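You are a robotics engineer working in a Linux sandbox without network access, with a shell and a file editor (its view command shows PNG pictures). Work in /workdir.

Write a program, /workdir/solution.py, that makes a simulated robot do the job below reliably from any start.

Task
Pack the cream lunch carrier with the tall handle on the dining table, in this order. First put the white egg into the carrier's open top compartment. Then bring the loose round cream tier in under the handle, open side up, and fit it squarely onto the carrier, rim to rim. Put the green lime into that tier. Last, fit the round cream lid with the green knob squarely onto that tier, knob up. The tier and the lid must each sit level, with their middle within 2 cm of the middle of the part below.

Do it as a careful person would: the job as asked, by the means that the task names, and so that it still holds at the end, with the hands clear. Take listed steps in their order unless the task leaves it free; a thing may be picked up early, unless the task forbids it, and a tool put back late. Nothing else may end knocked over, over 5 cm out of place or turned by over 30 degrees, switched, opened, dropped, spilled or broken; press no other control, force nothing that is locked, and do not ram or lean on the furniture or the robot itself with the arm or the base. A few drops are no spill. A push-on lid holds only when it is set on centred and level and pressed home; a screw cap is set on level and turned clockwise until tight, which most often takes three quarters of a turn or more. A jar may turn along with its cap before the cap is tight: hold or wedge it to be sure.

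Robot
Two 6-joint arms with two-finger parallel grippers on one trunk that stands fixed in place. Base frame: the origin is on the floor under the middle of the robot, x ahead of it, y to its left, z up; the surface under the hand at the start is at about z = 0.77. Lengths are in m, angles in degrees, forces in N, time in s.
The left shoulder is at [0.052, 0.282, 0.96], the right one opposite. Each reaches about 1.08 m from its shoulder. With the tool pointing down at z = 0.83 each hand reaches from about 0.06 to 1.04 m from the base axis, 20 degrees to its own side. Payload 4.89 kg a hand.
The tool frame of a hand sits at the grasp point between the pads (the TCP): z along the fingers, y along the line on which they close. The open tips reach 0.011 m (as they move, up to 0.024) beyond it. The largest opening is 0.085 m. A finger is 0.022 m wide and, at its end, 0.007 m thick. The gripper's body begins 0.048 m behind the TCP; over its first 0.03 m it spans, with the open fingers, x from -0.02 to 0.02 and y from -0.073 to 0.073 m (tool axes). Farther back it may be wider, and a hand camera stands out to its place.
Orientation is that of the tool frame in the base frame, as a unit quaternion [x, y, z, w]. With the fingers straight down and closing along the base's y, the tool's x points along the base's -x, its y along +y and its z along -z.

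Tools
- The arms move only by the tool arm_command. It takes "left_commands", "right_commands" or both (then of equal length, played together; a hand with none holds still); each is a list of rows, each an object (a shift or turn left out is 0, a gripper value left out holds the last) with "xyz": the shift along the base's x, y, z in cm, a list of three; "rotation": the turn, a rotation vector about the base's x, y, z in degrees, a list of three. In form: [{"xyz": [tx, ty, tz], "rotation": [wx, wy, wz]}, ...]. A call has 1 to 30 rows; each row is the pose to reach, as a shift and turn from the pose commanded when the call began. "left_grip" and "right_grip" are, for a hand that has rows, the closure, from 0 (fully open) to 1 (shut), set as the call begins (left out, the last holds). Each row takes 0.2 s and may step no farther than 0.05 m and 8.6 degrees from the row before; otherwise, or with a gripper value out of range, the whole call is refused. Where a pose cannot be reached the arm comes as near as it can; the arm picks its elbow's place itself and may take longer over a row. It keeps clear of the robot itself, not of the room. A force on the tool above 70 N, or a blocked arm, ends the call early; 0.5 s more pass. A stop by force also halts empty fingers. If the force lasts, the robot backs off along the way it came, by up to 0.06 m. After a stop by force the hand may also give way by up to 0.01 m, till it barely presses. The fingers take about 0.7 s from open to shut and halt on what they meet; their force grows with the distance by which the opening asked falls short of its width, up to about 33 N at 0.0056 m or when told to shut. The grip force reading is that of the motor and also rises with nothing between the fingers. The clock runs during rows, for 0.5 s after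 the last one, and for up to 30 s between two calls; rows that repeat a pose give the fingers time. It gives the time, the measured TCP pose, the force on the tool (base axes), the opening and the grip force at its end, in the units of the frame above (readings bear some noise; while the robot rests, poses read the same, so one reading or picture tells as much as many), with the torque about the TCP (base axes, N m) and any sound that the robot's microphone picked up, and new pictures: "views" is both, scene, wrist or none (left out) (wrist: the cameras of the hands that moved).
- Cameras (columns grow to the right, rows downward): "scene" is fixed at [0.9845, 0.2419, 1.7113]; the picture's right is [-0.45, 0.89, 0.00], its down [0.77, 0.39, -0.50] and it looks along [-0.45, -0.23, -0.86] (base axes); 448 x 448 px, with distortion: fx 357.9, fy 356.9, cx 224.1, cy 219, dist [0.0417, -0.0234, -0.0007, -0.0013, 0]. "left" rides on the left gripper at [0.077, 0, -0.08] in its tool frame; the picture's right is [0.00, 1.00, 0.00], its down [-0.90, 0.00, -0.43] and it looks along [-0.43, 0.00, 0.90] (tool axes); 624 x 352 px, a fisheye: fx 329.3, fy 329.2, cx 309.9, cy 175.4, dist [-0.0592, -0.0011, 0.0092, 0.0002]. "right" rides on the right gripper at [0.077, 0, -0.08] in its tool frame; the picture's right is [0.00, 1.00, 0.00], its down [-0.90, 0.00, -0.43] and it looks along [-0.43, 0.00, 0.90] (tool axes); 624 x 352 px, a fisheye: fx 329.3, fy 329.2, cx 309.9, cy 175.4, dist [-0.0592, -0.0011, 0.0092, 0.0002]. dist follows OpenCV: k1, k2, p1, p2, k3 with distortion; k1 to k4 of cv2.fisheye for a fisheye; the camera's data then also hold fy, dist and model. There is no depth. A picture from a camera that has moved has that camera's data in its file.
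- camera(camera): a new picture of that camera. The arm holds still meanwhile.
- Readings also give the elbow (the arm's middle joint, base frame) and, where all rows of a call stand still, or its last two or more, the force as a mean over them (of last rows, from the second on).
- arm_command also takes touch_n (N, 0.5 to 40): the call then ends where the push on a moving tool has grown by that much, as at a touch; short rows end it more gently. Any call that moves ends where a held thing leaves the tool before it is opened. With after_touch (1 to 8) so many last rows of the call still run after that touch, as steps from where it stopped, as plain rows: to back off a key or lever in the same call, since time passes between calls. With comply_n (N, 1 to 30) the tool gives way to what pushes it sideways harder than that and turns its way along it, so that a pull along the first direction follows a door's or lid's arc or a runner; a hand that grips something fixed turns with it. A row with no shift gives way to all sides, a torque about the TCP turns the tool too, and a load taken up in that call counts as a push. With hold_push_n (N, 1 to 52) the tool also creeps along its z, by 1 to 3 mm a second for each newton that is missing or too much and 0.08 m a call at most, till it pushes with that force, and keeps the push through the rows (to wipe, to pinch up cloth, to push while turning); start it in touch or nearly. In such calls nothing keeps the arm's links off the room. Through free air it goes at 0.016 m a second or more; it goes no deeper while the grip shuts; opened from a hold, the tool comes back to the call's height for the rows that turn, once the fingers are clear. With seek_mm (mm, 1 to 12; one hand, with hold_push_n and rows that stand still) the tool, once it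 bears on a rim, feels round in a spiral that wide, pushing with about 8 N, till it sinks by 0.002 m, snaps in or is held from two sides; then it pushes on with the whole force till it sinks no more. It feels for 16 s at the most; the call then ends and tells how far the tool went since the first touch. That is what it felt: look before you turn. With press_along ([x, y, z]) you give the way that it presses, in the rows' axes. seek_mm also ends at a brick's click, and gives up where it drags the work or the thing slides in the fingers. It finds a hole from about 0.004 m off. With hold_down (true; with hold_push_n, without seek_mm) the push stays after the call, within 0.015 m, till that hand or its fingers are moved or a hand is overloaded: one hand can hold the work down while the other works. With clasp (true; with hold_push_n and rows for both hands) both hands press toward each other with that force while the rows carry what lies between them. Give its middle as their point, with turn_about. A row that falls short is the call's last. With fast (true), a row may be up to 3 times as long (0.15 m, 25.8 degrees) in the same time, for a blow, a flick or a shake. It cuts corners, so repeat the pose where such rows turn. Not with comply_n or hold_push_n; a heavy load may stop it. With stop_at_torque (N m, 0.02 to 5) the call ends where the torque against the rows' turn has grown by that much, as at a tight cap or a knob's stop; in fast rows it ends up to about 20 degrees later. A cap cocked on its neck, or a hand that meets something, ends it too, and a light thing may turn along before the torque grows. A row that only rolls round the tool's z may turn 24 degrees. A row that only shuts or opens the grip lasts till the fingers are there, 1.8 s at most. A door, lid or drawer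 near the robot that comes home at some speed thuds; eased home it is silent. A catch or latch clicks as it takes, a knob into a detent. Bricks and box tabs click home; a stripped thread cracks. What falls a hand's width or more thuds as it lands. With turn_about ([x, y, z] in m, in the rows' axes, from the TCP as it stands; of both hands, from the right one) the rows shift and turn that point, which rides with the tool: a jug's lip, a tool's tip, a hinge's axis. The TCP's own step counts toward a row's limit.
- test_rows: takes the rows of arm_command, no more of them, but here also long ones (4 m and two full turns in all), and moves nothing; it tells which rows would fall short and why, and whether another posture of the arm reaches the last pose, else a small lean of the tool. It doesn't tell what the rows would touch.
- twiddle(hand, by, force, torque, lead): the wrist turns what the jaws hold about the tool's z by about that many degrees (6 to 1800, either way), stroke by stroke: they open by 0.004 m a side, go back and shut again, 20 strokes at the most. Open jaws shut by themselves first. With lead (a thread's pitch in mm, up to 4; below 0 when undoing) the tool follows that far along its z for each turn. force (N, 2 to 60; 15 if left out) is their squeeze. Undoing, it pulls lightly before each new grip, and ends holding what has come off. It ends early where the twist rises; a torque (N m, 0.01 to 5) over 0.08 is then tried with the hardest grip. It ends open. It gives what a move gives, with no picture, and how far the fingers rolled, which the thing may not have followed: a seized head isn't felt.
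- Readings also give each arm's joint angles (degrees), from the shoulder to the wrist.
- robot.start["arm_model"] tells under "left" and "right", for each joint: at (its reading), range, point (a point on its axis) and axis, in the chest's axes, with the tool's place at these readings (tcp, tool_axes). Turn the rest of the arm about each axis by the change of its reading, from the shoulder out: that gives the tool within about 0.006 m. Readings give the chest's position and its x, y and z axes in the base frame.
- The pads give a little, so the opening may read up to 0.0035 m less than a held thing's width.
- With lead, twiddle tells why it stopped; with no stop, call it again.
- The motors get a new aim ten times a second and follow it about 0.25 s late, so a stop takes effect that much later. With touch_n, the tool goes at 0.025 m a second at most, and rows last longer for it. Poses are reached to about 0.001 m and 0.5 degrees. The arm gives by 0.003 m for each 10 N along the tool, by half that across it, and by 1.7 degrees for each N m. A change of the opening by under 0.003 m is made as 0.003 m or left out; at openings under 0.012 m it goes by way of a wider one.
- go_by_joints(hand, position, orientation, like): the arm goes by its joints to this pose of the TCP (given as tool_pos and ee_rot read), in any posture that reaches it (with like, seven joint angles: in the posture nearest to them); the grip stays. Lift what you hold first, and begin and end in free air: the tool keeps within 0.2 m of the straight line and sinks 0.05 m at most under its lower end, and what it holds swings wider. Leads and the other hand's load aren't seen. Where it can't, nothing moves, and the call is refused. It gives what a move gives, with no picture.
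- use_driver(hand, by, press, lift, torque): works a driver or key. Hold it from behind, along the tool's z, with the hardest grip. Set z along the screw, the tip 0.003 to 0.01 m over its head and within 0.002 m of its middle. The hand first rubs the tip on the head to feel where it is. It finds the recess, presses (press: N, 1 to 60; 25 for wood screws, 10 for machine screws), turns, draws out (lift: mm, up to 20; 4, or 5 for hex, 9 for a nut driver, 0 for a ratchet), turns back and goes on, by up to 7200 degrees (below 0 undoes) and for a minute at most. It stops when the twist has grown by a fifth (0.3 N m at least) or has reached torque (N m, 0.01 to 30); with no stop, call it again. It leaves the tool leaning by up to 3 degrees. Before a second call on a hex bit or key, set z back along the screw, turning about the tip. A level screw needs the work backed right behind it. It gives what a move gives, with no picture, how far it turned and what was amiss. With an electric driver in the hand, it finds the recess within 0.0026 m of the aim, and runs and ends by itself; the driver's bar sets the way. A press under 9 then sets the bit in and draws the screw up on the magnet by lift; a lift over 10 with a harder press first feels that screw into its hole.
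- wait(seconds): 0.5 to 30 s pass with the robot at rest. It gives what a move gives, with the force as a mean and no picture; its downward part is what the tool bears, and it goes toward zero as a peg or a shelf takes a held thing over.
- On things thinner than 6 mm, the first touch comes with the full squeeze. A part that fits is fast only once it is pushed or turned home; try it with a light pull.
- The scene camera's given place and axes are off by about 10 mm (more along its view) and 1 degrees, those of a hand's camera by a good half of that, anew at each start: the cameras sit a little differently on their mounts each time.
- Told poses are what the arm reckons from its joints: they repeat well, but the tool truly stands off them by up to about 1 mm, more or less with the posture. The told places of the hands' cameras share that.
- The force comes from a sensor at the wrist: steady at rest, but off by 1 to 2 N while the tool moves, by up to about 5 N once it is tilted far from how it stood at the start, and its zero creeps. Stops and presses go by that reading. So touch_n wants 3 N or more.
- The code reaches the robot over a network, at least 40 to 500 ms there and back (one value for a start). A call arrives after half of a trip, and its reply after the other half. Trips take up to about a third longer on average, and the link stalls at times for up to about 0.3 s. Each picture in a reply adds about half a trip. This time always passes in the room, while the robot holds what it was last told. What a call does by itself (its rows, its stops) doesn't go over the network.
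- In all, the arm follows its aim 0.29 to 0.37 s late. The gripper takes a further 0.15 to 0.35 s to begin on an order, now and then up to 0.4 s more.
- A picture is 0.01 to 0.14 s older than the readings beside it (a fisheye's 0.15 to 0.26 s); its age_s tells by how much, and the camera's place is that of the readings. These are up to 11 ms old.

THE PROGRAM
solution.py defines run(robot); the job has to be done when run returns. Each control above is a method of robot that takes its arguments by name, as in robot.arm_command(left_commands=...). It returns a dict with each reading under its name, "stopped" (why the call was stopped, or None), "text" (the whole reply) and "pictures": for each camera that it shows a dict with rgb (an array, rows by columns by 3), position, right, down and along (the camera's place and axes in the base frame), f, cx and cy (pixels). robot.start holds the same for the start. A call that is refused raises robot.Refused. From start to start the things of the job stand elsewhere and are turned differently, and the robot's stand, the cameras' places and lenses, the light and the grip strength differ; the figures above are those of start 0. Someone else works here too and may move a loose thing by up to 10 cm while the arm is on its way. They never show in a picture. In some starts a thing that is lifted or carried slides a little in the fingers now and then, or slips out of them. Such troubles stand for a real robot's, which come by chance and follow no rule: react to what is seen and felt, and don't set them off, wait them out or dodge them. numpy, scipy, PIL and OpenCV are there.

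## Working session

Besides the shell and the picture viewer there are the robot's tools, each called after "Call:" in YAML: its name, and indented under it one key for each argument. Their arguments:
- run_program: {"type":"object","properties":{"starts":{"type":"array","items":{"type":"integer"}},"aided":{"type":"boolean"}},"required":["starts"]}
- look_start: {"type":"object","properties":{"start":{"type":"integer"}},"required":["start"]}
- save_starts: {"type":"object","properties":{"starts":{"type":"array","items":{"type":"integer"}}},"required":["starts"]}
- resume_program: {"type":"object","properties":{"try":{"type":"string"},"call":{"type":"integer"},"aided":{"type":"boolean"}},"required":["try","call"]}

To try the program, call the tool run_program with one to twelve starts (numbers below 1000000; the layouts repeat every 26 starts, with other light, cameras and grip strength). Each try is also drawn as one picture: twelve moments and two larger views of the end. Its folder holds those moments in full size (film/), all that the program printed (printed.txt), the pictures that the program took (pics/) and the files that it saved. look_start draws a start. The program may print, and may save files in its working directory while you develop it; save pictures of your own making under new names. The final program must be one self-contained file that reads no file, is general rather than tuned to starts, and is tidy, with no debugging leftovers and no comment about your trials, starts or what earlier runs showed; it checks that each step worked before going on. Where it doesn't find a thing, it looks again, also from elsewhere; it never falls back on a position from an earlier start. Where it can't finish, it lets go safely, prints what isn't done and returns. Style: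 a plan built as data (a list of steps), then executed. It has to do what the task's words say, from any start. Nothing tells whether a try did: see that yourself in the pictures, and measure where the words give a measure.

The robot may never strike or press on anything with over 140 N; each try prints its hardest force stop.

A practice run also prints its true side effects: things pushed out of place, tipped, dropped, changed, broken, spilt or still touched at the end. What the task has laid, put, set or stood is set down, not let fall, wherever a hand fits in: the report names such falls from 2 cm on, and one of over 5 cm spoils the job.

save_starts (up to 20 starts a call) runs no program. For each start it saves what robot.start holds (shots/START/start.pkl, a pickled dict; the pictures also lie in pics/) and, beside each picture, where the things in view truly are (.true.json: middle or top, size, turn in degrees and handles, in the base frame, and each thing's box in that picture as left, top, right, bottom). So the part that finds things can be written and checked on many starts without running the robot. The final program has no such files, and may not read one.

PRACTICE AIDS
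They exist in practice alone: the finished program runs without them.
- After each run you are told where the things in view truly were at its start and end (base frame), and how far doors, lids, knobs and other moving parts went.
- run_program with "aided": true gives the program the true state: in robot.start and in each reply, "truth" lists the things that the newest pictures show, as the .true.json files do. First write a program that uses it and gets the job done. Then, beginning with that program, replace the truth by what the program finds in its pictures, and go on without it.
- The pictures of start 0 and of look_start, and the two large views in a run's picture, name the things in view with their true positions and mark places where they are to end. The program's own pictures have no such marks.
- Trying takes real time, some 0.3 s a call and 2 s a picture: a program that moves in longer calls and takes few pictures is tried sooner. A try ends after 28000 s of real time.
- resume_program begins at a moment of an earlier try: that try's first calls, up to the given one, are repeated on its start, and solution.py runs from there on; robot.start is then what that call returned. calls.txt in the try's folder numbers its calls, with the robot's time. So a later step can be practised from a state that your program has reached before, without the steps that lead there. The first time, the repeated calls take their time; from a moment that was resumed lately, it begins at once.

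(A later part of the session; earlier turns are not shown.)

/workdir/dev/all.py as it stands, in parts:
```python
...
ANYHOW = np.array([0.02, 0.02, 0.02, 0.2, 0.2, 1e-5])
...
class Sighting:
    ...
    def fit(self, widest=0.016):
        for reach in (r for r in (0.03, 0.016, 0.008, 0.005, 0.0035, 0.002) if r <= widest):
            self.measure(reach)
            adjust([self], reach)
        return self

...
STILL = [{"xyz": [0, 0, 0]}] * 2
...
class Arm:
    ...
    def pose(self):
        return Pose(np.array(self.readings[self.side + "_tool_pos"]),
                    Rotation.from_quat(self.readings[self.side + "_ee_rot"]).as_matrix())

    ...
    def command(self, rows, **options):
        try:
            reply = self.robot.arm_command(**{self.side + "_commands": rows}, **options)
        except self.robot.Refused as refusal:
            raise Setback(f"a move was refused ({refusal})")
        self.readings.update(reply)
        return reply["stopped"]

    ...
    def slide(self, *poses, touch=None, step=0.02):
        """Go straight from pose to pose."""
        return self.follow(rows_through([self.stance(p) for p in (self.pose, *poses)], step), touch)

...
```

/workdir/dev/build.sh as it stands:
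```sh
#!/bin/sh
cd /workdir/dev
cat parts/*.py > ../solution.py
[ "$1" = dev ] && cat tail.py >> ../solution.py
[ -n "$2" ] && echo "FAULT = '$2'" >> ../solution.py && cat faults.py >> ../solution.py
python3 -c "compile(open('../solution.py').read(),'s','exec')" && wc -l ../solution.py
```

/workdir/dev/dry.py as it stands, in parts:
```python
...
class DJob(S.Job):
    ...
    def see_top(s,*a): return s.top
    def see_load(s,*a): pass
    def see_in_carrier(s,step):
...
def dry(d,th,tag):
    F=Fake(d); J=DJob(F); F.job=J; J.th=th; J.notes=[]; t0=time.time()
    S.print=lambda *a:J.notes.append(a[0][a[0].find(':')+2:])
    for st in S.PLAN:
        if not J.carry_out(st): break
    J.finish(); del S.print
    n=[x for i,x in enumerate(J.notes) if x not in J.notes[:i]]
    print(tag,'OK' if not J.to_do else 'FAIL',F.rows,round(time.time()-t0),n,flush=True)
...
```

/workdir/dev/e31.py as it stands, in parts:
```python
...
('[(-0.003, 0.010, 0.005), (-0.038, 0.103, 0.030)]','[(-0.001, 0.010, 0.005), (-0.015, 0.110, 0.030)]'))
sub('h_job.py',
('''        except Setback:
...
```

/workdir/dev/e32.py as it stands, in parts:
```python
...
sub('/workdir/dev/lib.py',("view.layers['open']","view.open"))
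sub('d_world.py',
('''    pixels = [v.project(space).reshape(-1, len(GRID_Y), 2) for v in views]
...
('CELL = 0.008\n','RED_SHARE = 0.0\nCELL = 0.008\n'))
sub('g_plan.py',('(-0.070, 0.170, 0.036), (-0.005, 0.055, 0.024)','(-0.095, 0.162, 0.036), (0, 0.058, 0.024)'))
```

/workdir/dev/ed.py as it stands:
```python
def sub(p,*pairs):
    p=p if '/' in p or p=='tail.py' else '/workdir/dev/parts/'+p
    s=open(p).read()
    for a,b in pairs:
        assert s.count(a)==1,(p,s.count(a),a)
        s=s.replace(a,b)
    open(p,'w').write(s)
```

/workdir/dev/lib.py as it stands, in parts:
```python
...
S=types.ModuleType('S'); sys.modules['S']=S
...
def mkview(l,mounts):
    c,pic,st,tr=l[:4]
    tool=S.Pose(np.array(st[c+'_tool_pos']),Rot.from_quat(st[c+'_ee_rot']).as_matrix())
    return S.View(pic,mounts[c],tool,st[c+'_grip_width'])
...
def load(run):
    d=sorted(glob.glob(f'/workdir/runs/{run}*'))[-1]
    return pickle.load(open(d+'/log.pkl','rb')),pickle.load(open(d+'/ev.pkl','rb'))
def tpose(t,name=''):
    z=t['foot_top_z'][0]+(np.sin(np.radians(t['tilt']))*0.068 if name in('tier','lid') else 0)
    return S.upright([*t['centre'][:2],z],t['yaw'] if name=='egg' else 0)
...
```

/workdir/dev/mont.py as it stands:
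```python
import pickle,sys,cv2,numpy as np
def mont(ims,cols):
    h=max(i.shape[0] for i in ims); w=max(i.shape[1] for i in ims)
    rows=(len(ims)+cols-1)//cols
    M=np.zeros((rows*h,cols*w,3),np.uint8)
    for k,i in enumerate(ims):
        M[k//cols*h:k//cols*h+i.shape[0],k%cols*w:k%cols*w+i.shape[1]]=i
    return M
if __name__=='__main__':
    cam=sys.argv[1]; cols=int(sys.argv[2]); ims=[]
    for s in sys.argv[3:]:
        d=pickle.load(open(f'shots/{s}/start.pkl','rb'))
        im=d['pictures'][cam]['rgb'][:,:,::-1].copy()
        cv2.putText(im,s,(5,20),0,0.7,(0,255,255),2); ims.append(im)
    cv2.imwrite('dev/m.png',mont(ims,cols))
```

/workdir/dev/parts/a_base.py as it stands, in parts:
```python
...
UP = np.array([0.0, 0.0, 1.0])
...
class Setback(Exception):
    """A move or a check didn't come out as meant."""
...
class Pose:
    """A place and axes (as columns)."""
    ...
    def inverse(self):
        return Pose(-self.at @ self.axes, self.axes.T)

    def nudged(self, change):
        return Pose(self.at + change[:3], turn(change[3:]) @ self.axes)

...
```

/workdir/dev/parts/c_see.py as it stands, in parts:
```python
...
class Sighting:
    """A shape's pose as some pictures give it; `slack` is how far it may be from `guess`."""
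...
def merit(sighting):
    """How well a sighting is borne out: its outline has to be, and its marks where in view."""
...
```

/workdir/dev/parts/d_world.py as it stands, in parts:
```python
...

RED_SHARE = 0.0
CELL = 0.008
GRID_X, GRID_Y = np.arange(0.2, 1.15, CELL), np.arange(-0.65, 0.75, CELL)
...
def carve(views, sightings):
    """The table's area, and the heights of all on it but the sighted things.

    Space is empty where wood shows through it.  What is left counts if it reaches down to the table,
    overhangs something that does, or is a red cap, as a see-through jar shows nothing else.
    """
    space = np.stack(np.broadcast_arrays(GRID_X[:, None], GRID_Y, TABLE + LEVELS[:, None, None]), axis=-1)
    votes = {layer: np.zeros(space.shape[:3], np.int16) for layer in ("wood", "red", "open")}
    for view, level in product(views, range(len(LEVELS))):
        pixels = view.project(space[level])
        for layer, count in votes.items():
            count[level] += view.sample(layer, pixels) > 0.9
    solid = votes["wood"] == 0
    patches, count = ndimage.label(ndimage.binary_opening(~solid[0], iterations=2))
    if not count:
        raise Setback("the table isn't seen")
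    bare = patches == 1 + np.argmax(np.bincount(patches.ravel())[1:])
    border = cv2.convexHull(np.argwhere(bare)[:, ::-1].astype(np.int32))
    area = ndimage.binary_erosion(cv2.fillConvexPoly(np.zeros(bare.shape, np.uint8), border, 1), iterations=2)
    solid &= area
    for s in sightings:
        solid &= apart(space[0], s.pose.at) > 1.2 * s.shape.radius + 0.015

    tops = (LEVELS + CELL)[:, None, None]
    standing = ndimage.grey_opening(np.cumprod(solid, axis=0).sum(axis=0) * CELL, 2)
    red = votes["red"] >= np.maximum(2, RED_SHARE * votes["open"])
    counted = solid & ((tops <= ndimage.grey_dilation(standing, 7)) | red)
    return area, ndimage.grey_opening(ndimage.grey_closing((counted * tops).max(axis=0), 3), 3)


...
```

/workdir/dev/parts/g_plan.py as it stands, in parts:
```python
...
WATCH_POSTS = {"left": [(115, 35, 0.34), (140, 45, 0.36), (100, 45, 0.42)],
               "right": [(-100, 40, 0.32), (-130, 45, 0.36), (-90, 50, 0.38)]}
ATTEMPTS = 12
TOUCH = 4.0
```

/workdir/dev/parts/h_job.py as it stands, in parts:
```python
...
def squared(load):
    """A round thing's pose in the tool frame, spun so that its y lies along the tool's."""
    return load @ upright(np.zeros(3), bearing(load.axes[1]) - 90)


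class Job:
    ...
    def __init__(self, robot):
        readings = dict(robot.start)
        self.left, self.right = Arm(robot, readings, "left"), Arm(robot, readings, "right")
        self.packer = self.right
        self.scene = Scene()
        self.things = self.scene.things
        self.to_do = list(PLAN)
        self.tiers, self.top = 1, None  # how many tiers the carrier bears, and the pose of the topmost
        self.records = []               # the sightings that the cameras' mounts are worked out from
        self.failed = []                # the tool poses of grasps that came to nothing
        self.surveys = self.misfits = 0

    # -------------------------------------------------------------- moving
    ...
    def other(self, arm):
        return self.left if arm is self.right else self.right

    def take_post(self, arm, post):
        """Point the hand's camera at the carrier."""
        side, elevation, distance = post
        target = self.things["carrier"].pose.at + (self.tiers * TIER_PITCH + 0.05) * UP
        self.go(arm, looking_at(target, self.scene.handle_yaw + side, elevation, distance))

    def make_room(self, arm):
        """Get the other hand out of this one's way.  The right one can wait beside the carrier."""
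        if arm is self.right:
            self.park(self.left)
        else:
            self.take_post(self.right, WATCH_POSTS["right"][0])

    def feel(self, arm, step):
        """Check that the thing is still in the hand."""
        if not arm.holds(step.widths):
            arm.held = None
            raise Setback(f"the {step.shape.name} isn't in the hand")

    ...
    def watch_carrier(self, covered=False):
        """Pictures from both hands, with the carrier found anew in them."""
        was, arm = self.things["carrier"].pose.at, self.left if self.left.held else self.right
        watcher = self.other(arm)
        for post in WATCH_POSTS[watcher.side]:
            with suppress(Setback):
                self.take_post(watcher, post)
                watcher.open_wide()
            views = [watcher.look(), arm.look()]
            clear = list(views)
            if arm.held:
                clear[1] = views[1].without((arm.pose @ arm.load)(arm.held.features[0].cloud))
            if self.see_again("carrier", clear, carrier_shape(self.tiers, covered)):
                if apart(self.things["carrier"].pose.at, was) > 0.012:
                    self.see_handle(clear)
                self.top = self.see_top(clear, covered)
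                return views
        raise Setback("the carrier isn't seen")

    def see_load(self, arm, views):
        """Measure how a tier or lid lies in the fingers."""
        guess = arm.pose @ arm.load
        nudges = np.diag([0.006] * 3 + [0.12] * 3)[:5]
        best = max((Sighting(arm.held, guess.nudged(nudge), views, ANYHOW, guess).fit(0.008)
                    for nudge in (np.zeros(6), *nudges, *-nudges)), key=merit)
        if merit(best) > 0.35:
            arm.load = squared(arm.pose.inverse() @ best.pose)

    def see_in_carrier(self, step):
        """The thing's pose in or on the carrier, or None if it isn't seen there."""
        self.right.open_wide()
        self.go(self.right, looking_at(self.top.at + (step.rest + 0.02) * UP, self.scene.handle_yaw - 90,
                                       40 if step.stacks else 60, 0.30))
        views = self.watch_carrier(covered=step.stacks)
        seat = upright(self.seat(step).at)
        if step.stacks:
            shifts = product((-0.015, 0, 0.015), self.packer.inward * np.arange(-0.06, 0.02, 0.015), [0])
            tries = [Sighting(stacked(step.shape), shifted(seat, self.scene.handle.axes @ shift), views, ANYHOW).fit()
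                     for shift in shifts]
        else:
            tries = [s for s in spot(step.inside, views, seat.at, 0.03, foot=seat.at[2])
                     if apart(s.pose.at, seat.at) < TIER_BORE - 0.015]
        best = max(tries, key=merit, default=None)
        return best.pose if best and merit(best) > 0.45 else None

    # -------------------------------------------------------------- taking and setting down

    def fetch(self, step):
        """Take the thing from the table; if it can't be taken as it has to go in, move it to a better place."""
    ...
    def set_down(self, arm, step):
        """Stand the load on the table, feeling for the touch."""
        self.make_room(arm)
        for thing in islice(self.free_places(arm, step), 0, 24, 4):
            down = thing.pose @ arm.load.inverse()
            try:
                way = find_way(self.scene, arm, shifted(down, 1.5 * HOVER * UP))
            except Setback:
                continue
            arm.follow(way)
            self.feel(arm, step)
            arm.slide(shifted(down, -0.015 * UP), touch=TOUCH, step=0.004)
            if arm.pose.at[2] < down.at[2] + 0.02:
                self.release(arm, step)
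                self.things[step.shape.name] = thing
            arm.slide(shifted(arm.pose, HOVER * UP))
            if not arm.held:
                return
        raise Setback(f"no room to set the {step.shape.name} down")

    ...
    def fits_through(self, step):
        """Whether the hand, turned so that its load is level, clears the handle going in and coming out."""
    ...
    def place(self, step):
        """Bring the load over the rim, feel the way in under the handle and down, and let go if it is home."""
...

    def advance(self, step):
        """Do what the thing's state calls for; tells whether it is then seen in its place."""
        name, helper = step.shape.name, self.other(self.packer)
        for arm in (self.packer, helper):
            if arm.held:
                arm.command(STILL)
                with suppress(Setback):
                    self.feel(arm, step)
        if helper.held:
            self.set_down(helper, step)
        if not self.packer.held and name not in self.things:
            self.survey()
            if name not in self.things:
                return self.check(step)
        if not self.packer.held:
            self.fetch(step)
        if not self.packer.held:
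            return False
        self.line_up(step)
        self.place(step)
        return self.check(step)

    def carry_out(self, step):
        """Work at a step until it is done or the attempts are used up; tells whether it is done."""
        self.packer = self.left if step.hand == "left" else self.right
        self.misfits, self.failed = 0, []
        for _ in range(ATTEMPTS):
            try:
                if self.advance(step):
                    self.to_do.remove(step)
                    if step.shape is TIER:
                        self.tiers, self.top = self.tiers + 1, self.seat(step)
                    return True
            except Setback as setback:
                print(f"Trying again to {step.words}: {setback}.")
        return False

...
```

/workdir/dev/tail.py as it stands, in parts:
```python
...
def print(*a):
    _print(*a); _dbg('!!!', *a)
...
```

```bash
cd /workdir/dev && cat > t28.py <<'EOF'
from lib import *
import os
def tries(shape,guess,views,extra):
    nudges=np.diag([0.006]*3+[0.12]*3)[:5]
    N=[np.zeros(6),*nudges,*-nudges]+[np.array([0,0,-d,0,0,0]) for d in extra]
    return max((S.Sighting(shape,guess.nudged(n),views,S.ANYHOW,guess).fit(0.008) for n in N),key=S.merit)
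for d in sorted(glob.glob('/workdir/runs/01[34]*')):
    if not os.path.exists(d+'/ev.pkl'): continue
    L,E=load(os.path.basename(d)); out=[]; 
    for e in E:
        if e['name']!='see_load': continue
        V=[mkview(L[i],e['mounts']) for i in e['views']]
        side,at,ax=e['load'][0]; shape={'tier':S.TIER,'lid':S.LID}[e['step']]
        guess=V[-1].tool@S.Pose(at,ax)
        a=tries(shape,guess,V,[]); b=tries(shape,guess,V,[0.012,0.020,0.028])
        t=tpose(e['truth'][shape.name],shape.name)
        out.append(f"{shape.name}{len(V)} {S.merit(a):.2f}/{S.merit(b):.2f} e{1000*np.linalg.norm(b.pose.at-t.at):.0f}")
    print(os.path.basename(d),' | '.join(out[:9]),flush=True)
EOF
python3 t28.py
```

```text
013_start214 tier1 0.74/0.74 e1 | tier2 0.71/0.71 e1 | lid1 0.83/0.83 e0 | lid2 0.67/0.67 e1
013_start27 tier1 0.77/0.77 e1 | tier2 0.73/0.73 e2 | lid1 0.76/0.76 e1 | lid2 0.66/0.66 e1
013_start34 tier1 0.54/0.54 e1 | tier2 0.76/0.76 e0 | lid1 0.84/0.84 e0 | lid2 0.67/0.67 e1
013_start35 tier1 0.89/0.89 e2 | tier2 0.77/0.77 e2 | lid1 0.83/0.83 e1 | lid2 0.64/0.64 e1
013_start37 tier1 0.74/0.74 e2 | tier2 0.86/0.86 e1 | lid1 0.79/0.79 e1 | lid2 0.69/0.69 e1
013_start44 tier1 0.73/0.73 e1 | tier2 0.84/0.84 e1 | lid1 0.74/0.74 e0 | lid2 0.70/0.70 e2
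013_start47 tier1 0.68/0.68 e1 | tier2 0.81/0.81 e0 | lid1 0.85/0.85 e0 | lid2 0.73/0.73 e1
013_start69 tier1 0.84/0.84 e2 | tier2 0.70/0.70 e1 | lid1 0.83/0.83 e1 | lid2 0.69/0.69 e2
014_start53 tier1 0.73/0.73 e2 | tier2 0.79/0.79 e1 | lid1 0.80/0.80 e1 | lid2 0.65/0.65 e1
014_start54 tier1 0.69/0.69 e2 | tier2 0.68/0.68 e1 | lid1 0.78/0.78 e1 | lid2 0.57/0.57 e1 | lid2 0.58/0.58 e1
014_start55 tier1 0.84/0.84 e1 | tier2 0.72/0.72 e2 | lid1 0.74/0.74 e1 | lid1 0.66/0.69 e1 | lid2 0.59/0.59 e1
014_start56 tier1 0.62/0.62 e2 | tier1 0.86/0.89 e1 | tier2 0.78/0.78 e1 | lid1 0.91/0.91 e1
014_start57 tier1 0.78/0.78 e2 | tier2 0.82/0.82 e3 | tier2 0.12/0.82 e1 | tier2 0.18/0.82 e1 | tier2 0.18/0.82 e1 | tier2 0.18/0.81 e1 | tier2 0.20/0.83 e1 | tier2 0.18/0.83 e1 | tier2 0.18/0.82 e1
014_start58 
014_start59 tier1 0.73/0.73 e1 | tier2 0.70/0.70 e1 | lid1 0.84/0.84 e1 | lid2 0.65/0.65 e1
014_start60 tier1 0.74/0.74 e2 | tier2 0.78/0.78 e2 | lid1 0.81/0.81 e1 | lid2 0.66/0.66 e0
014_start61 tier1 0.88/0.88 e1 | tier2 0.76/0.76 e1 | lid1 0.83/0.83 e1 | lid2 0.71/0.71 e1
014_start62 tier1 0.70/0.70 e1 | tier2 0.83/0.83 e2 | tier1 0.93/0.93 e1 | tier2 0.83/0.83 e2 | lid1 0.89/0.89 e1 | lid2 0.68/0.68 e0
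014_start63 tier1 0.57/0.57 e2 | tier2 0.53/0.53 e1 | lid1 0.75/0.75 e0 | lid2 0.65/0.65 e1 | lid2 0.66/0.66 e0 | lid2 0.67/0.67 e1
```

```bash
cd /workdir/dev && cp -r parts parts_v2 && cat > e33.py <<'EOF'
from ed import sub
sub('d_world.py',('RED_SHARE = 0.0\n',''),('RED_SHARE * votes','0.6 * votes'),
 ("""    overhangs something that does, or is a red cap, as a see-through jar shows nothing else.
""","""    overhangs something that does, or is red in most pictures, as a see-through jar shows only its cap.
"""))
sub('g_plan.py',('ATTEMPTS = 12\n','ATTEMPTS, AFRESH_AFTER = 16, 4\n'))
sub('h_job.py',
("        self.surveys = self.misfits = 0\n","        self.surveys = self.misfits = self.unseen = 0\n"),
('''    def take_post(self, arm, post):
        """Point the hand's camera at the carrier."""
        side, elevation, distance = post
''','''    def take_post(self, arm):
        """Point the hand's camera at the carrier, from another post each time that something went unseen."""
        posts = WATCH_POSTS[arm.side]
        side, elevation, distance = posts[self.unseen % len(posts)]
'''),
('self.take_post(self.right, WATCH_POSTS["right"][0])','self.take_post(self.right)'),
('''        for post in WATCH_POSTS[watcher.side]:
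            with suppress(Setback):
                self.take_post(watcher, post)
''','''        for _ in WATCH_POSTS[watcher.side]:
            with suppress(Setback):
                self.take_post(watcher)
'''),
('''                return views
        raise Setback("the carrier isn't seen")
''','''                return views
            self.unseen += 1
        raise Setback("the carrier isn't seen")
'''),
('''        """Measure how a tier or lid lies in the fingers."""
        guess = arm.pose @ arm.load
        nudges = np.diag([0.006] * 3 + [0.12] * 3)[:5]
        best = max((Sighting(arm.held, guess.nudged(nudge), views, ANYHOW, guess).fit(0.008)
                    for nudge in (np.zeros(6), *nudges, *-nudges)), key=merit)
        if merit(best) > 0.35:
            arm.load = squared(arm.pose.inverse() @ best.pose)
''','''        """Measure how a tier or lid lies in the fingers, in which it may slide.  Tells whether it is seen."""
        guess = arm.pose @ arm.load
        nudges = np.diag([0.006] * 3 + [0.12] * 3)[:5]
        sags = np.outer((0.0, -0.012, -0.020, -0.028), np.append(UP, np.zeros(3)))
        best = max((Sighting(arm.held, guess.nudged(nudge), views, ANYHOW, guess).fit(0.008)
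                    for nudge in (*sags, *nudges, *-nudges)), key=merit)
        if merit(best) < 0.35:
            return False
        arm.load = squared(arm.pose.inverse() @ best.pose)
        return True
'''),
('''        best = max(tries, key=merit, default=None)
        return best.pose if best and merit(best) > 0.45 else None
''','''        best = max(tries, key=merit, default=None)
        if best and merit(best) > 0.45:
            return best.pose
        self.unseen += 1
        return None
'''),
('down.at[2] + 0.02:','down.at[2] + 0.035:'),
('''            if step.stacks:
                self.see_load(arm, views)
                if not self.fits_through(step):
                    self.set_down(arm, step)
                    raise Setback(f"the {step.shape.name} lay askew in the hand")
''','''            if step.stacks and not self.see_load(arm, views):
                self.unseen += 1
                raise Setback(f"the {step.shape.name} isn't seen in the hand")
            if step.stacks and not self.fits_through(step):
                self.set_down(arm, step)
                raise Setback(f"the {step.shape.name} lay askew in the hand")
'''),
('''    def advance(self, step):
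        """Do what the thing's state calls for; tells whether it is then seen in its place."""
        name, helper = step.shape.name, self.other(self.packer)
        for arm in (self.packer, helper):
            if arm.held:
                arm.command(STILL)
                with suppress(Setback):
                    self.feel(arm, step)
        if helper.held:
            self.set_down(helper, step)
        if not self.packer.held and name not in self.things:
''','''    def advance(self, step, afresh):
        """Do what the thing's state calls for; tells whether it is then seen in its place.

        To begin afresh is to stand the thing on the table and to survey that anew.
        """
        name = step.shape.name
        for arm in (self.left, self.right):
            if arm.held:
                arm.command(STILL)
                self.feel(arm, step)
                if afresh or arm is not self.packer:
                    self.set_down(arm, step)
        if afresh or not (self.packer.held or name in self.things):
'''),
('''        self.misfits, self.failed = 0, []
        for _ in range(ATTEMPTS):
            try:
                if self.advance(step):
''','''        self.misfits, self.unseen, self.failed = 0, 0, []
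        for attempt in range(ATTEMPTS):
            try:
                if self.advance(step, afresh=attempt > 0 and attempt % AFRESH_AFTER == 0):
'''),
)
sub('/workdir/dev/dry.py',('def see_load(s,*a): pass','def see_load(s,*a): return True'))
EOF
python3 e33.py && ./build.sh && nproc && (for s in 0 1 2; do python3 dry.py $s > /tmp/dry$s.txt 2>&1 & done; wait; for s in 0 1 2; do echo seed $s; cut -c1-220 /tmp/dry$s.txt | grep -v "OK [0-9]* [0-9]* \[\]"; grep -c OK /tmp/dry$s.txt; done)
```

```text
1356 ../solution.py
2
seed 0
11 tie[0.42 0.3 ] lid[0.83 0.17] OK 1150 2 ['relay egg by left to [ 0.68 -0.05]']
26
seed 1
18 tie[0.49 0.41] lid[0.73 0.16] OK 1164 1 ['relay egg by left to [ 0.68 -0.09]']
26
seed 2
5 tie[0.48 0.46] lid[0.78 0.16] OK 1085 2 ['relay tier by left to [0.48 0.39]']
6 tie[0.49 0.3 ] lid[0.84 0.19] OK 1162 2 ['relay egg by left to [ 0.68 -0.09]']
22 tie[0.42 0.38] lid[0.64 0.1 ] OK 1154 1 ['relay egg by left to [ 0.68 -0.09]']
23 tie[0.44 0.34] lid[0.72 0.09] OK 1147 1 ['relay egg by left to [ 0.64 -0.13]']
26
```

```bash
cd /workdir/dev && ./build.sh dev drop
```

```text
1469 ../solution.py
```

Call:
run_program:
  starts: [52,56,57]
  aided: true

```text
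start 52: the program ran to its end; ended at 405 s after 162 calls; force stops 0; side effects: none; picture: runs/015_start52/film.png
truly, at the start (base frame, m): duck egg middle [0.628, 0.033, 0.79], turned -130.0 degrees; lunch carrier tier top [0.71, -0.27, 0.829], turned 180.0 degrees; lunch carrier tier middle [0.409, 0.361, 0.799], turned 43.0 degrees; lunch carrier tier middle [0.71, -0.27, 0.848], turned 180.0 degrees; lime middle [0.382, -0.1, 0.789], turned 168.0 degrees; lunch carrier tier top [0.409, 0.361, 0.78], turned 43.0 degrees; lunch carrier lid middle [0.757, 0.22, 0.792], turned -108.0 degrees; lunch carrier middle [0.71, -0.27, 0.903], turned 180.0 degrees; peanuts jar lid middle [0.38, 0.05, 0.854], turned 180.0 degrees; toothpick pot lid middle [0.385, 0.52, 0.857], turned 180.0 degrees; ice flask lid middle [0.875, -0.08, 0.943], turned 180.0 degrees; peanuts jar middle [0.38, 0.05, 0.814], turned 180.0 degrees; toothpick pot middle [0.385, 0.52, 0.808], turned 180.0 degrees; ice flask middle [0.875, -0.085, 0.845], turned 180.0 degrees
truly, at the end (base frame, m): lunch carrier tier middle [0.709, -0.269, 0.902], turned 0.0 degrees; lunch carrier tier middle [0.71, -0.27, 0.848], turned 180.0 degrees; lunch carrier lid middle [0.709, -0.269, 0.949], turned 180.0 degrees; toothpick pot lid middle [0.385, 0.52, 0.857], turned 180.0 degrees; toothpick pot middle [0.385, 0.52, 0.808], turned 180.0 degrees; knotted prawn cracker bag middle [0.525, 0.63, 0.812], turned -160.0 degrees
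The lid slipped over the carrier: injected drop.

start 56: the program ran to its end; ended at 436 s after 187 calls; force stops 0; side effects: none; picture: runs/015_start56/film.png
truly, at the start (base frame, m): duck egg middle [0.727, 0.109, 0.79], turned -1.0 degrees; lunch carrier tier top [0.76, -0.22, 0.829], turned 180.0 degrees; lunch carrier tier middle [0.423, 0.356, 0.799], turned 166.0 degrees; lunch carrier tier middle [0.76, -0.22, 0.848], turned 180.0 degrees; lime middle [0.604, 0.036, 0.789], turned -87.0 degrees; lunch carrier tier top [0.423, 0.356, 0.78], turned 166.0 degrees; lunch carrier lid middle [0.727, 0.296, 0.792], turned -33.0 degrees; peanuts jar lid middle [0.43, 0.1, 0.854], turned 180.0 degrees; lunch carrier middle [0.76, -0.22, 0.903], turned 180.0 degrees; peanuts jar middle [0.43, 0.1, 0.814], turned 180.0 degrees; ice flask lid middle [0.925, -0.03, 0.943], turned 180.0 degrees; toothpick pot lid middle [0.435, 0.57, 0.857], turned 180.0 degrees
truly, at the end (base frame, m): lunch carrier tier middle [0.759, -0.22, 0.902], turned 143.0 degrees; lunch carrier tier middle [0.76, -0.22, 0.848], turned 180.0 degrees; lunch carrier lid middle [0.759, -0.222, 0.949], turned -130.0 degrees; toothpick pot lid middle [0.435, 0.57, 0.857], turned 180.0 degrees; toothpick pot middle [0.435, 0.57, 0.808], turned 180.0 degrees
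Trying again to fit the loose tier onto the carrier: the tier has moved.
Trying again to fit the loose tier onto the carrier: the tier has moved.
Trying again to fit the loose tier onto the carrier: injected drop.
Trying again to fit the loose tier onto the carrier: the tier isn't in the hand.
Trying again to fit the lid onto that tier: the lid didn't settle.
The lid slipped over the carrier: stopped in row 12 (left hand): the held thing left the tool.
Trying again to fit the lid onto that tier: the lid sat askew.

start 57: the program ran to its end; ended at 397 s after 165 calls; force stops 0; side effects: none; picture: runs/015_start57/film.png
truly, at the start (base frame, m): duck egg middle [0.603, 0.055, 0.79], turned 16.0 degrees; lunch carrier tier top [0.71, -0.22, 0.829], turned 180.0 degrees; lunch carrier tier middle [0.431, 0.413, 0.799], turned -136.0 degrees; lunch carrier tier middle [0.71, -0.22, 0.848], turned 180.0 degrees; lime middle [0.604, -0.098, 0.789], turned 143.0 degrees; lunch carrier tier top [0.431, 0.413, 0.78], turned -136.0 degrees; lunch carrier lid middle [0.834, 0.198, 0.792], turned 178.0 degrees; peanuts jar lid middle [0.38, 0.1, 0.854], turned 180.0 degrees; peanuts jar middle [0.38, 0.1, 0.814], turned 180.0 degrees; lunch carrier middle [0.71, -0.22, 0.903], turned 180.0 degrees; toothpick pot lid middle [0.385, 0.57, 0.857], turned 180.0 degrees; ice flask lid middle [0.875, -0.03, 0.943], turned 180.0 degrees; toothpick pot middle [0.385, 0.57, 0.808], turned 180.0 degrees
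truly, at the end (base frame, m): lunch carrier tier middle [0.71, -0.22, 0.902], turned 151.0 degrees; lunch carrier tier middle [0.71, -0.22, 0.848], turned 180.0 degrees; lunch carrier lid middle [0.71, -0.221, 0.949], turned 93.0 degrees; toothpick pot lid middle [0.385, 0.57, 0.857], turned 180.0 degrees; toothpick pot middle [0.385, 0.57, 0.808], turned 180.0 degrees
Trying again to fit the loose tier onto the carrier: injected drop.
Trying again to fit the loose tier onto the carrier: stopped in row 4 (right hand): the held thing left the tool.
Trying again to fit the loose tier onto the carrier: the tier isn't in the hand.
```

```bash
cd /workdir/dev && sed -n '/lid True/,$p' ../runs/015_start56/dbg.txt | cut -c1-210
```

```text
326.9 see_again [37] lid True [0.9, -0.8, 0.0] tilt 0.0/0 merit 0.79 cpu 0.3
    330.6 left {'touch_n': 4.0}  [0.7169, 0.2922, 0.8266] w 0.0465 0.1 F [-0.4, -0.1, 1.7] 
    332.5 left {'left_grip': 1.0}  [0.7169, 0.2922, 0.8266] w 0.0238 27.3 F [-0.2, 0.1, 1.8] 
334.6 see_load [38] lid [0.1, -0.2, 0.4] tilt 0.2/0 load [36.7 -0.1 44.2] cpu 0.1
340.4 see_again [39, 40] carrier True [0.0, -0.5, -0.0] tilt 0.0/0 merit 0.83 cpu 0.2
340.4 see_top [39, 40] [0.6, -0.5, -0.0] tilt 0.0/0 cpu 0.0
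340.4 see_load [39, 40] lid [0.5, 0.1, 0.3] tilt 0.0/0 load [36.6  0.2 44.3] cpu 0.2
    347.5 left {'touch_n': 5.0}  [0.7588, -0.21, 0.9971] w 0.0231 27.8 F [-0.9, 0.6, -1.7] 
    349.8 left {'touch_n': 4.0} stopped in row 8 (left hand): TOUCH's line, as far along as th [0.7589, -0.2097, 0.9873] w 0.0231 27.8 F [-0.1, 0.4, -0.5] 
!!! Trying again to fit the lid onto that tier: the lid didn't settle.
359.3 see_again [41, 42] carrier True [-0.0, -0.5, -0.0] tilt 0.0/0 merit 0.84 cpu 0.2
359.3 see_top [41, 42] [0.6, -0.4, -0.0] tilt 0.0/0 cpu 0.0
359.3 see_load [41, 42] lid [0.5, 0.1, 0.2] tilt 0.1/0 load [39.3 -0.1 46.6] cpu 0.2
    365.5 left {'touch_n': 5.0} stopped in row 12 (left hand): the held thing left the tool; the commanded pose is now the measured one [0.7591, -0.1989, 1.0001] w 0.0 22.2 F [-1.0, 0.9, -1.7] 
!!! The lid slipped over the carrier: stopped in row 12 (left hand): the held thing left the tool.
    368.3 left {'left_grip': 0.45882352941176474}  [0.7591, -0.199, 1.0] w 0.0459 0.1 F [-1.3, 0.6, -1.3] 
    378.6 left {'left_grip': 0.0}  [0.6894, -0.0641, 1.091] w 0.0848 0.0 F [0.3, 0.4, -0.1] 
378.6 see_again [43, 44] carrier True [-0.1, -0.7, -0.0] tilt 0.0/0 merit 0.86 cpu 0.3
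378.6 see_top [43, 44] [0.5, -0.8, -0.0] tilt 0.0/0 cpu 0.0
378.6 see_in_carrier None lid [0.3, 1.7, 4.0] tilt 4.0/5 true [0.759, -0.202, 0.953] mounts [  0.9  -0.1  -2.1  -1.4  -2.  -10.7] [-1.  -3.2 -5.1 -3.1  0.9  8.9] cpu 0.6
    381.1 left {'left_grip': 0.3647058823529412}  [0.6894, -0.0641, 1.091] w 0.0541 0.2 F [0.2, 0.1, 0.2] 
    387.2 left {'touch_n': 4.0}  [0.7519, -0.1397, 1.0038] w 0.0541 0.1 F [-1.0, 0.6, -1.4] 
    390.5 left {'touch_n': 4.0}  [0.7582, -0.194, 0.9875] w 0.0541 0.2 F [-0.7, 0.8, -0.9] 
    392.2 left {'left_grip': 1.0}  [0.7582, -0.1939, 0.9876] w 0.0238 27.8 F [-1.1, 0.5, -0.6] 
!!! Trying again to fit the lid onto that tier: the lid sat askew.
402.1 see_again [45, 46] carrier True [-0.0, -0.6, -0.0] tilt 0.0/0 merit 0.81 cpu 0.3
402.1 see_top [45, 46] [0.6, -0.6, -0.0] tilt 0.0/0 cpu 0.0
402.1 see_load [45, 46] lid [0.1, 0.4, 0.2] tilt 1.0/1 load [36.4 -0.1 43.7] cpu 0.2
    409.3 left {'touch_n': 5.0}  [0.7588, -0.2092, 0.9952] w 0.0238 27.6 F [-1.7, 0.4, -2.0] 
    411.7 left {'touch_n': 4.0} stopped in row 9 (left hand): TOUCH's line, as far along as th [0.7581, -0.2103, 0.9828] w 0.0238 28.3 F [-1.6, 0.5, -0.4] 
    413.3 left {'left_grip': 0.45882352941176474}  [0.7581, -0.2103, 0.9827] w 0.0465 0.0 F [-1.1, 0.2, -1.6] 
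    423.8 left {'left_grip': 0.0}  [0.6891, -0.0631, 1.0919] w 0.0851 0.1 F [-0.1, 0.2, -0.1] 
423.8 see_again [47, 48] carrier True [-0.1, -0.8, -0.0] tilt 0.0/0 merit 0.91 cpu 0.3
423.8 see_top [47, 48] [0.6, -0.9, -0.0] tilt 0.0/0 cpu 0.0
423.8 see_in_carrier None lid [-0.1, 0.4, 0.2] tilt 0.6/0 true [0.759, -0.222, 0.949] mounts [  0.9  -0.1  -2.1  -1.3  -2.  -10.8] [-1.  -3.2 -5.  -3.1  0.9  8.9] cpu 0.6
END {'egg': ([0.76, -0.223, 0.849], 0), 'tier': ([0.759, -0.22, 0.902], 0), 'comp': ([0.76, -0.22, 0.848], 0), 'lime': ([0.76, -0.226, 0.902], 0), 'lid': ([0.759, -0.222, 0.949], 0), 'carrier': ([0.76, -0.22, 0
```

```bash
cd /workdir/dev && sed -n '/CASE/,$p' ../runs/015_start57/dbg.txt | cut -c1-210 | sed -n '12,70p'
```

```text
121.7 see_again [13] tier True [0.3, -0.9, 0.0] tilt 0.0/0 merit 0.93 cpu 0.1
    125.3 right {'touch_n': 4.0}  [0.4506, 0.3401, 0.8152] w 0.0344 0.0 F [-0.3, 0.1, 0.6] 
    127.0 right {'right_grip': 1.0}  [0.4506, 0.3401, 0.815] w 0.0048 34.1 F [-0.7, -0.4, 1.2] 
129.1 see_load [14] tier [0.8, -0.3, -0.3] tilt 0.2/0 load [ 8.6 71.4 45.5] cpu 0.1
146.7 see_again [15, 16] carrier True [-0.7, 0.2, 0.0] tilt 0.0/0 merit 0.94 cpu 0.1
146.7 see_top [15, 16] [-0.7, 0.4, 0.0] tilt 0.0/0 cpu 0.0
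146.7 see_load [15, 16] tier [2.6, -0.1, 2.6] tilt 5.0/5 load [ 6.4 71.2 58.6] cpu 0.2
    150.6 right {'right_grip': 0.7082352941176471}  [0.719, -0.3515, 0.9562] w 0.0248 0.0 F [-0.8, 0.0, 0.4] 
    152.3 right {'right_grip': 1.0}  [0.719, -0.3515, 0.9562] w 0.0048 34.3 F [-0.9, 0.0, 0.4] 
!!! Trying again to fit the loose tier onto the carrier: injected drop.
157.4 see_again [17, 18] carrier True [-0.5, 0.1, 0.0] tilt 0.0/0 merit 0.84 cpu 0.1
157.4 see_top [17, 18] [-0.5, 0.3, 0.0] tilt 0.0/0 cpu 0.0
157.4 see_load [17, 18] tier [0.8, -0.2, 0.8] tilt 0.5/0 load [ 4.  70.5 79.9] cpu 0.2
    175.1 right {'touch_n': 4.0} stopped in row 4 (right hand): the held thing left the tool; the commanded pose is now the measured one [0.6859, 0.0138, 0.9089] w 0.0 29.6 F [-0.8, 0.3, 0.8] 
!!! Trying again to fit the loose tier onto the carrier: stopped in row 4 (right hand): the held thing left the tool.
!!! Trying again to fit the loose tier onto the carrier: the tier isn't in the hand.
    212.8 right {'right_grip': 0.0}  [0.4998, -0.3997, 1.1605] w 0.0852 0.0 F [-1.4, 0.3, 0.4] 
230.5 see_handle [19, 20, 21, 22, 23, 24, 25, 26, 27] yaw 0.2 / 180.0 cpu 0.5
230.5 see_top [19, 20, 21, 22, 23, 24, 25, 26, 27] [-0.1, -0.1, 0.0] tilt 0.0/0 cpu 0.0
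230.5 study [19, 20, 21, 22, 23, 24, 25, 26, 27] 
      lime [-0.7, -0.1, -0.0] tilt 0.0/0 merit 0.97 at [ 0.603 -0.098]
      tier [-0.4, -0.7, 0.0] tilt 0.0/0 merit 0.95 at [0.635 0.069]
      carrier [-0.3, -0.3, -0.0] tilt 0.0/0 merit 0.92 at [ 0.71 -0.22]
      lid [-0.1, -0.8, 0.0] tilt 0.0/0 merit 0.81 at [0.834 0.197]
      mounts [-3.  -3.1 -0.4  0.8  8.7 -1.2] [-0.1  7.  -6.9 -9.8  3.7  5.2] cpu 2.9
    235.6 right {'right_grip': 0.6}  [0.4497, -0.2497, 1.1597] w 0.0344 0.0 F [-0.9, 0.7, 0.1] 
242.0 see_again [28] tier True [-0.4, -0.5, 0.0] tilt 0.0/0 merit 0.96 cpu 0.2
    245.4 right {'touch_n': 4.0}  [0.7091, 0.0695, 0.8154] w 0.0344 0.1 F [-1.1, 0.4, 0.5] 
    247.0 right {'right_grip': 1.0}  [0.7091, 0.0695, 0.8154] w 0.0076 36.6 F [-0.9, 0.7, 0.4] 
249.1 see_load [29] tier [0.2, 0.4, 0.0] tilt 0.1/0 load [-6.5 72.7 45.5] cpu 0.1
265.3 see_again [30, 31] carrier True [-0.3, 0.1, -0.0] tilt 0.0/0 merit 0.94 cpu 0.2
265.3 see_top [30, 31] [-0.3, 0.3, -0.0] tilt 0.0/0 cpu 0.0
265.3 see_load [30, 31] tier [0.0, 0.5, 0.8] tilt 0.5/0 load [-7.9 72.8 46. ] cpu 0.2
    271.3 right {'touch_n': 5.0}  [0.7026, -0.2933, 0.9344] w 0.0072 36.6 F [-0.7, 0.1, -0.6] 
    274.0 right {'touch_n': 4.0} stopped in row 11 (right hand): TOUCH's line, as far along as  [0.7029, -0.2929, 0.9187] w 0.0072 36.8 F [-1.6, 0.5, 1.0] 
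    275.9 right {'right_grip': 0.3882352941176471}  [0.7028, -0.2929, 0.9186] w 0.0524 0.0 F [-1.3, 0.0, 0.7] 
    281.6 right {'right_grip': 0.0}  [0.7029, -0.3682, 0.9786] w 0.0852 0.1 F [-1.4, 0.3, 0.2] 
286.3 see_again [32, 33] carrier True [-0.3, -0.2, -0.0] tilt 0.0/0 merit 0.88 cpu 0.2
286.3 see_top [32, 33] [-0.2, -0.0, -0.0] tilt 0.0/0 cpu 0.0
286.3 see_in_carrier None tier [0.1, -0.4, -0.0] tilt 0.2/0 true [0.71, -0.22, 0.902] mounts [-3.  -3.  -0.3  1.1  8.7 -1.2] [ -0.2   6.8  -7.  -10.2   3.7   5. ] cpu 0.6
    295.8 right {'right_grip': 0.15294117647058836}  [0.7102, -0.3459, 1.0451] w 0.0724 0.0 F [-1.3, 0.9, 0.8] 
301.3 see_again [34] lime True [-0.8, 0.0, -0.0] tilt 0.0/0 merit 0.97 cpu 0.3
    304.8 right {'touch_n': 4.0}  [0.6005, -0.0982, 0.8011] w 0.0724 0.0 F [-1.0, 0.5, 0.9] 
    306.5 right {'right_grip': 0.5764705882352942}  [0.6006, -0.0983, 0.8013] w 0.0396 8.5 F [-0.7, 0.4, 1.2] 
321.0 see_again [35, 36] carrier True [-0.4, -0.0, -0.0] tilt 0.0/0 merit 0.88 cpu 0.3
321.0 see_top [35, 36] [-0.1, 0.2, -0.0] tilt 0.0/0 cpu 0.0
    327.3 right {'touch_n': 5.0}  [0.7104, -0.2359, 0.9389] w 0.0396 7.6 F [-1.0, 0.9, 0.3] 
    331.0 right {'touch_n': 4.0} stopped in row 16 (right hand): TOUCH's line, as far along as  [0.7103, -0.2363, 0.9146] w 0.0392 8.0 F [-0.6, 1.4, 0.7] 
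    332.5 right {'right_grip': 0.4117647058823529}  [0.7102, -0.2363, 0.9146] w 0.0504 0.0 F [-0.6, 1.4, 0.8] 
    338.1 right {'right_grip': 0.0}  [0.7104, -0.3357, 0.9896] w 0.0852 0.0 F [-1.2, 1.7, 0.3] 
341.1 see_again [37, 38] carrier True [-0.3, 0.3, -0.0] tilt 0.0/0 merit 0.90 cpu 0.2
341.1 see_top [37, 38] [-0.1, 0.4, -0.0] tilt 0.0/0 cpu 0.0
341.1 see_in_carrier None lime [-0.9, 0.7, -0.0] tilt 0.0/0 true [0.711, -0.226, 0.902] mounts [-3.  -2.8 -0.2  1.3  8.6 -1.1] [ -0.2   7.   -6.9 -10.    3.9   5. ] cpu 0.3
    345.8 left {'left_grip': 0.45882352941176474}  [0.6369, -0.064, 1.0912] w 0.0464 0.1 F [-1.1, -1.3, 1.3] 
350.5 see_again [39] lid True [-0.2, -0.7, 0.0] tilt 0.0/0 merit 0.83 cpu 0.3
    354.0 left {'touch_n': 4.0}  [0.8224, 0.1969, 0.8262] w 0.0464 0.0 F [-0.1, -3.0, 1.5] 
    355.7 left {'left_grip': 1.0}  [0.8223, 0.1969, 0.8262] w 0.0236 37.0 F [-0.3, -3.2, 1.4] 
357.8 see_load [40] lid [0.1, 0.8, -0.0] tilt 0.1/0 load [36.  -0.1 45. ] cpu 0.1
363.4 see_again [41, 42] carrier True [-0.0, -0.6, -0.0] tilt 0.0/0 merit 0.87 cpu 0.2
```

View /workdir/runs/015_start56/film.png

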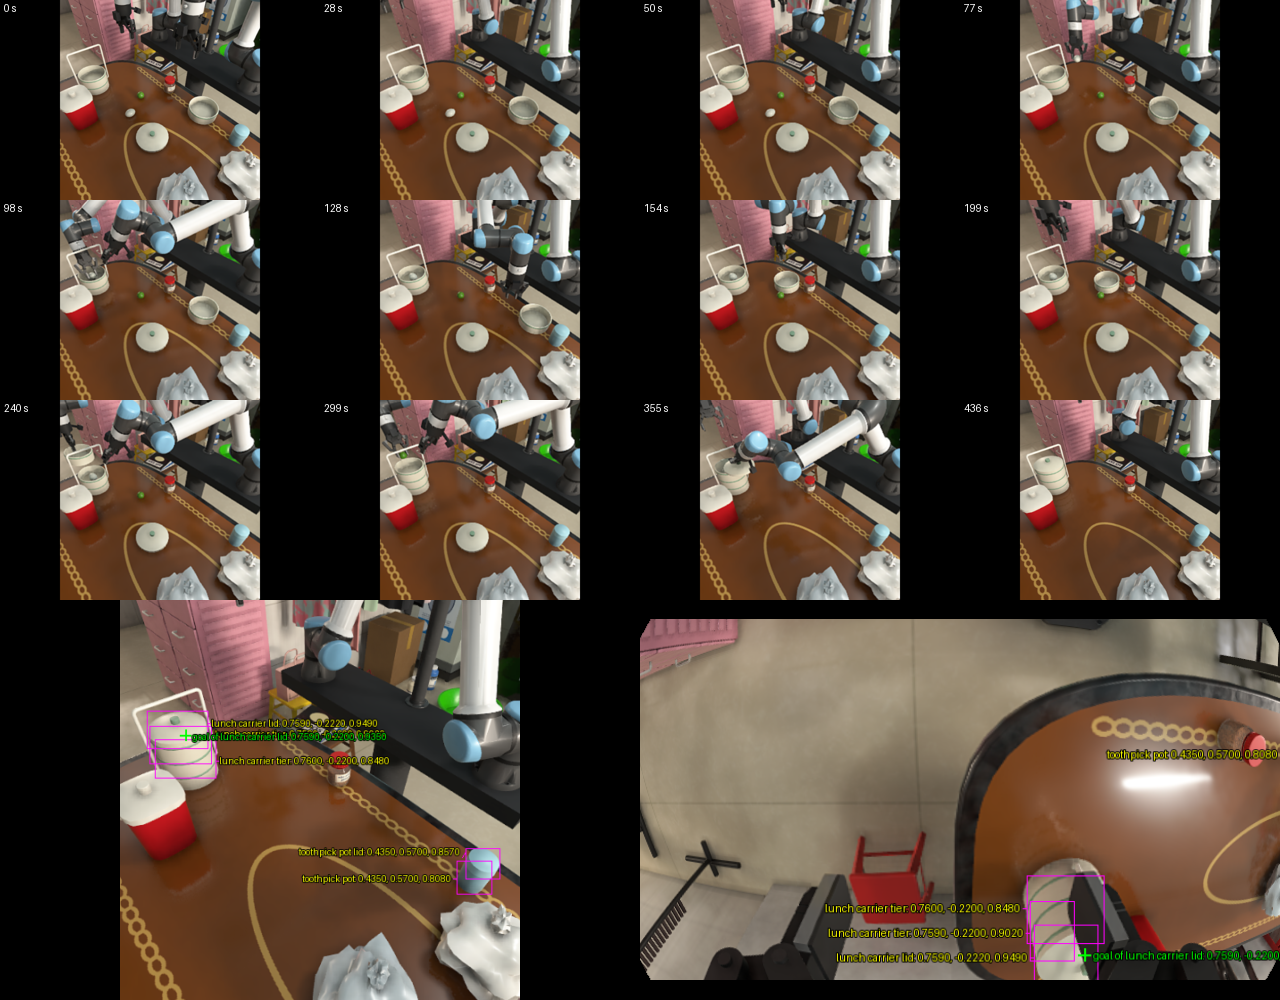

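```bash
cd /workdir/runs && grep -c "didn't settle" */printed.txt | grep -v ':0'; echo; grep -h "see_in_carrier None \(tier\|lid\)" 00[89]*/dbg.txt 01*/dbg.txt | sed 's/mounts.*//' | awk '{$1="";$2="";$3="";print}' | grep -v "/0 true" ; echo; grep -h "see_in_carrier None \(tier\|lid\)" 00[89]*/dbg.txt 01*/dbg.txt | grep "/0 true" | sed 's/.*None \([a-z]*\) .*tilt \([0-9.]*\)\/0.*/\1 \2/' | sort | uniq -c | tr '\n' ';'
```

```text
010_start17/printed.txt:1
011_start18/printed.txt:1
011_start43/printed.txt:1
014_start63/printed.txt:1
015_start56/printed.txt:1

   tier [0.1, 0.9, 0.8] tilt 3.3/4 true [0.709, -0.258, 0.905]
   lid [-0.1, 1.0, 2.2] tilt 3.3/4 true [0.719, -0.258, 0.952]
   tier [0.1, 1.7, -0.1] tilt 3.6/4 true [0.76, -0.259, 0.905]
   lid [0.5, 1.7, 1.9] tilt 3.6/4 true [0.759, -0.258, 0.952]
   tier [-0.2, 2.0, 1.9] tilt 3.7/4 true [0.71, -0.258, 0.905]
   lid [-0.3, 2.0, 1.4] tilt 3.5/4 true [0.711, -0.256, 0.953]
   tier [0.2, -1.5, 2.1] tilt 3.9/4 true [0.759, -0.333, 0.905]
   lid [0.4, -0.6, 2.2] tilt 3.6/4 true [0.758, -0.337, 0.952]
   tier [0.7, 1.9, 1.0] tilt 3.5/4 true [0.71, -0.258, 0.905]
   lid [0.4, 1.1, 1.2] tilt 3.2/3 true [0.716, -0.259, 0.952]
   lid None true [0.645, -0.118, 0.792]
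   lid None true [0.725, -0.108, 0.85]
   lid None true [0.725, -0.108, 0.85]
   lid None true [0.725, -0.108, 0.85]
   lid None true [0.725, -0.108, 0.85]
   lid None true [0.725, -0.108, 0.85]
   lid None true [0.725, -0.108, 0.85]
   lid None true [0.725, -0.108, 0.85]
   lid None true [0.725, -0.108, 0.85]
   tier None true [0.723, -0.379, 0.799]
   lid None true [0.617, -0.123, 0.792]
   lid [0.3, 1.7, 4.0] tilt 4.0/5 true [0.759, -0.202, 0.953]

      8 lid 0.0;     20 lid 0.1;     14 lid 0.2;      3 lid 0.3;      1 lid 0.4;      1 lid 0.6;      6 tier 0.0;     13 tier 0.1;     20 tier 0.2;      7 tier 0.3;      2 tier 0.4;
```

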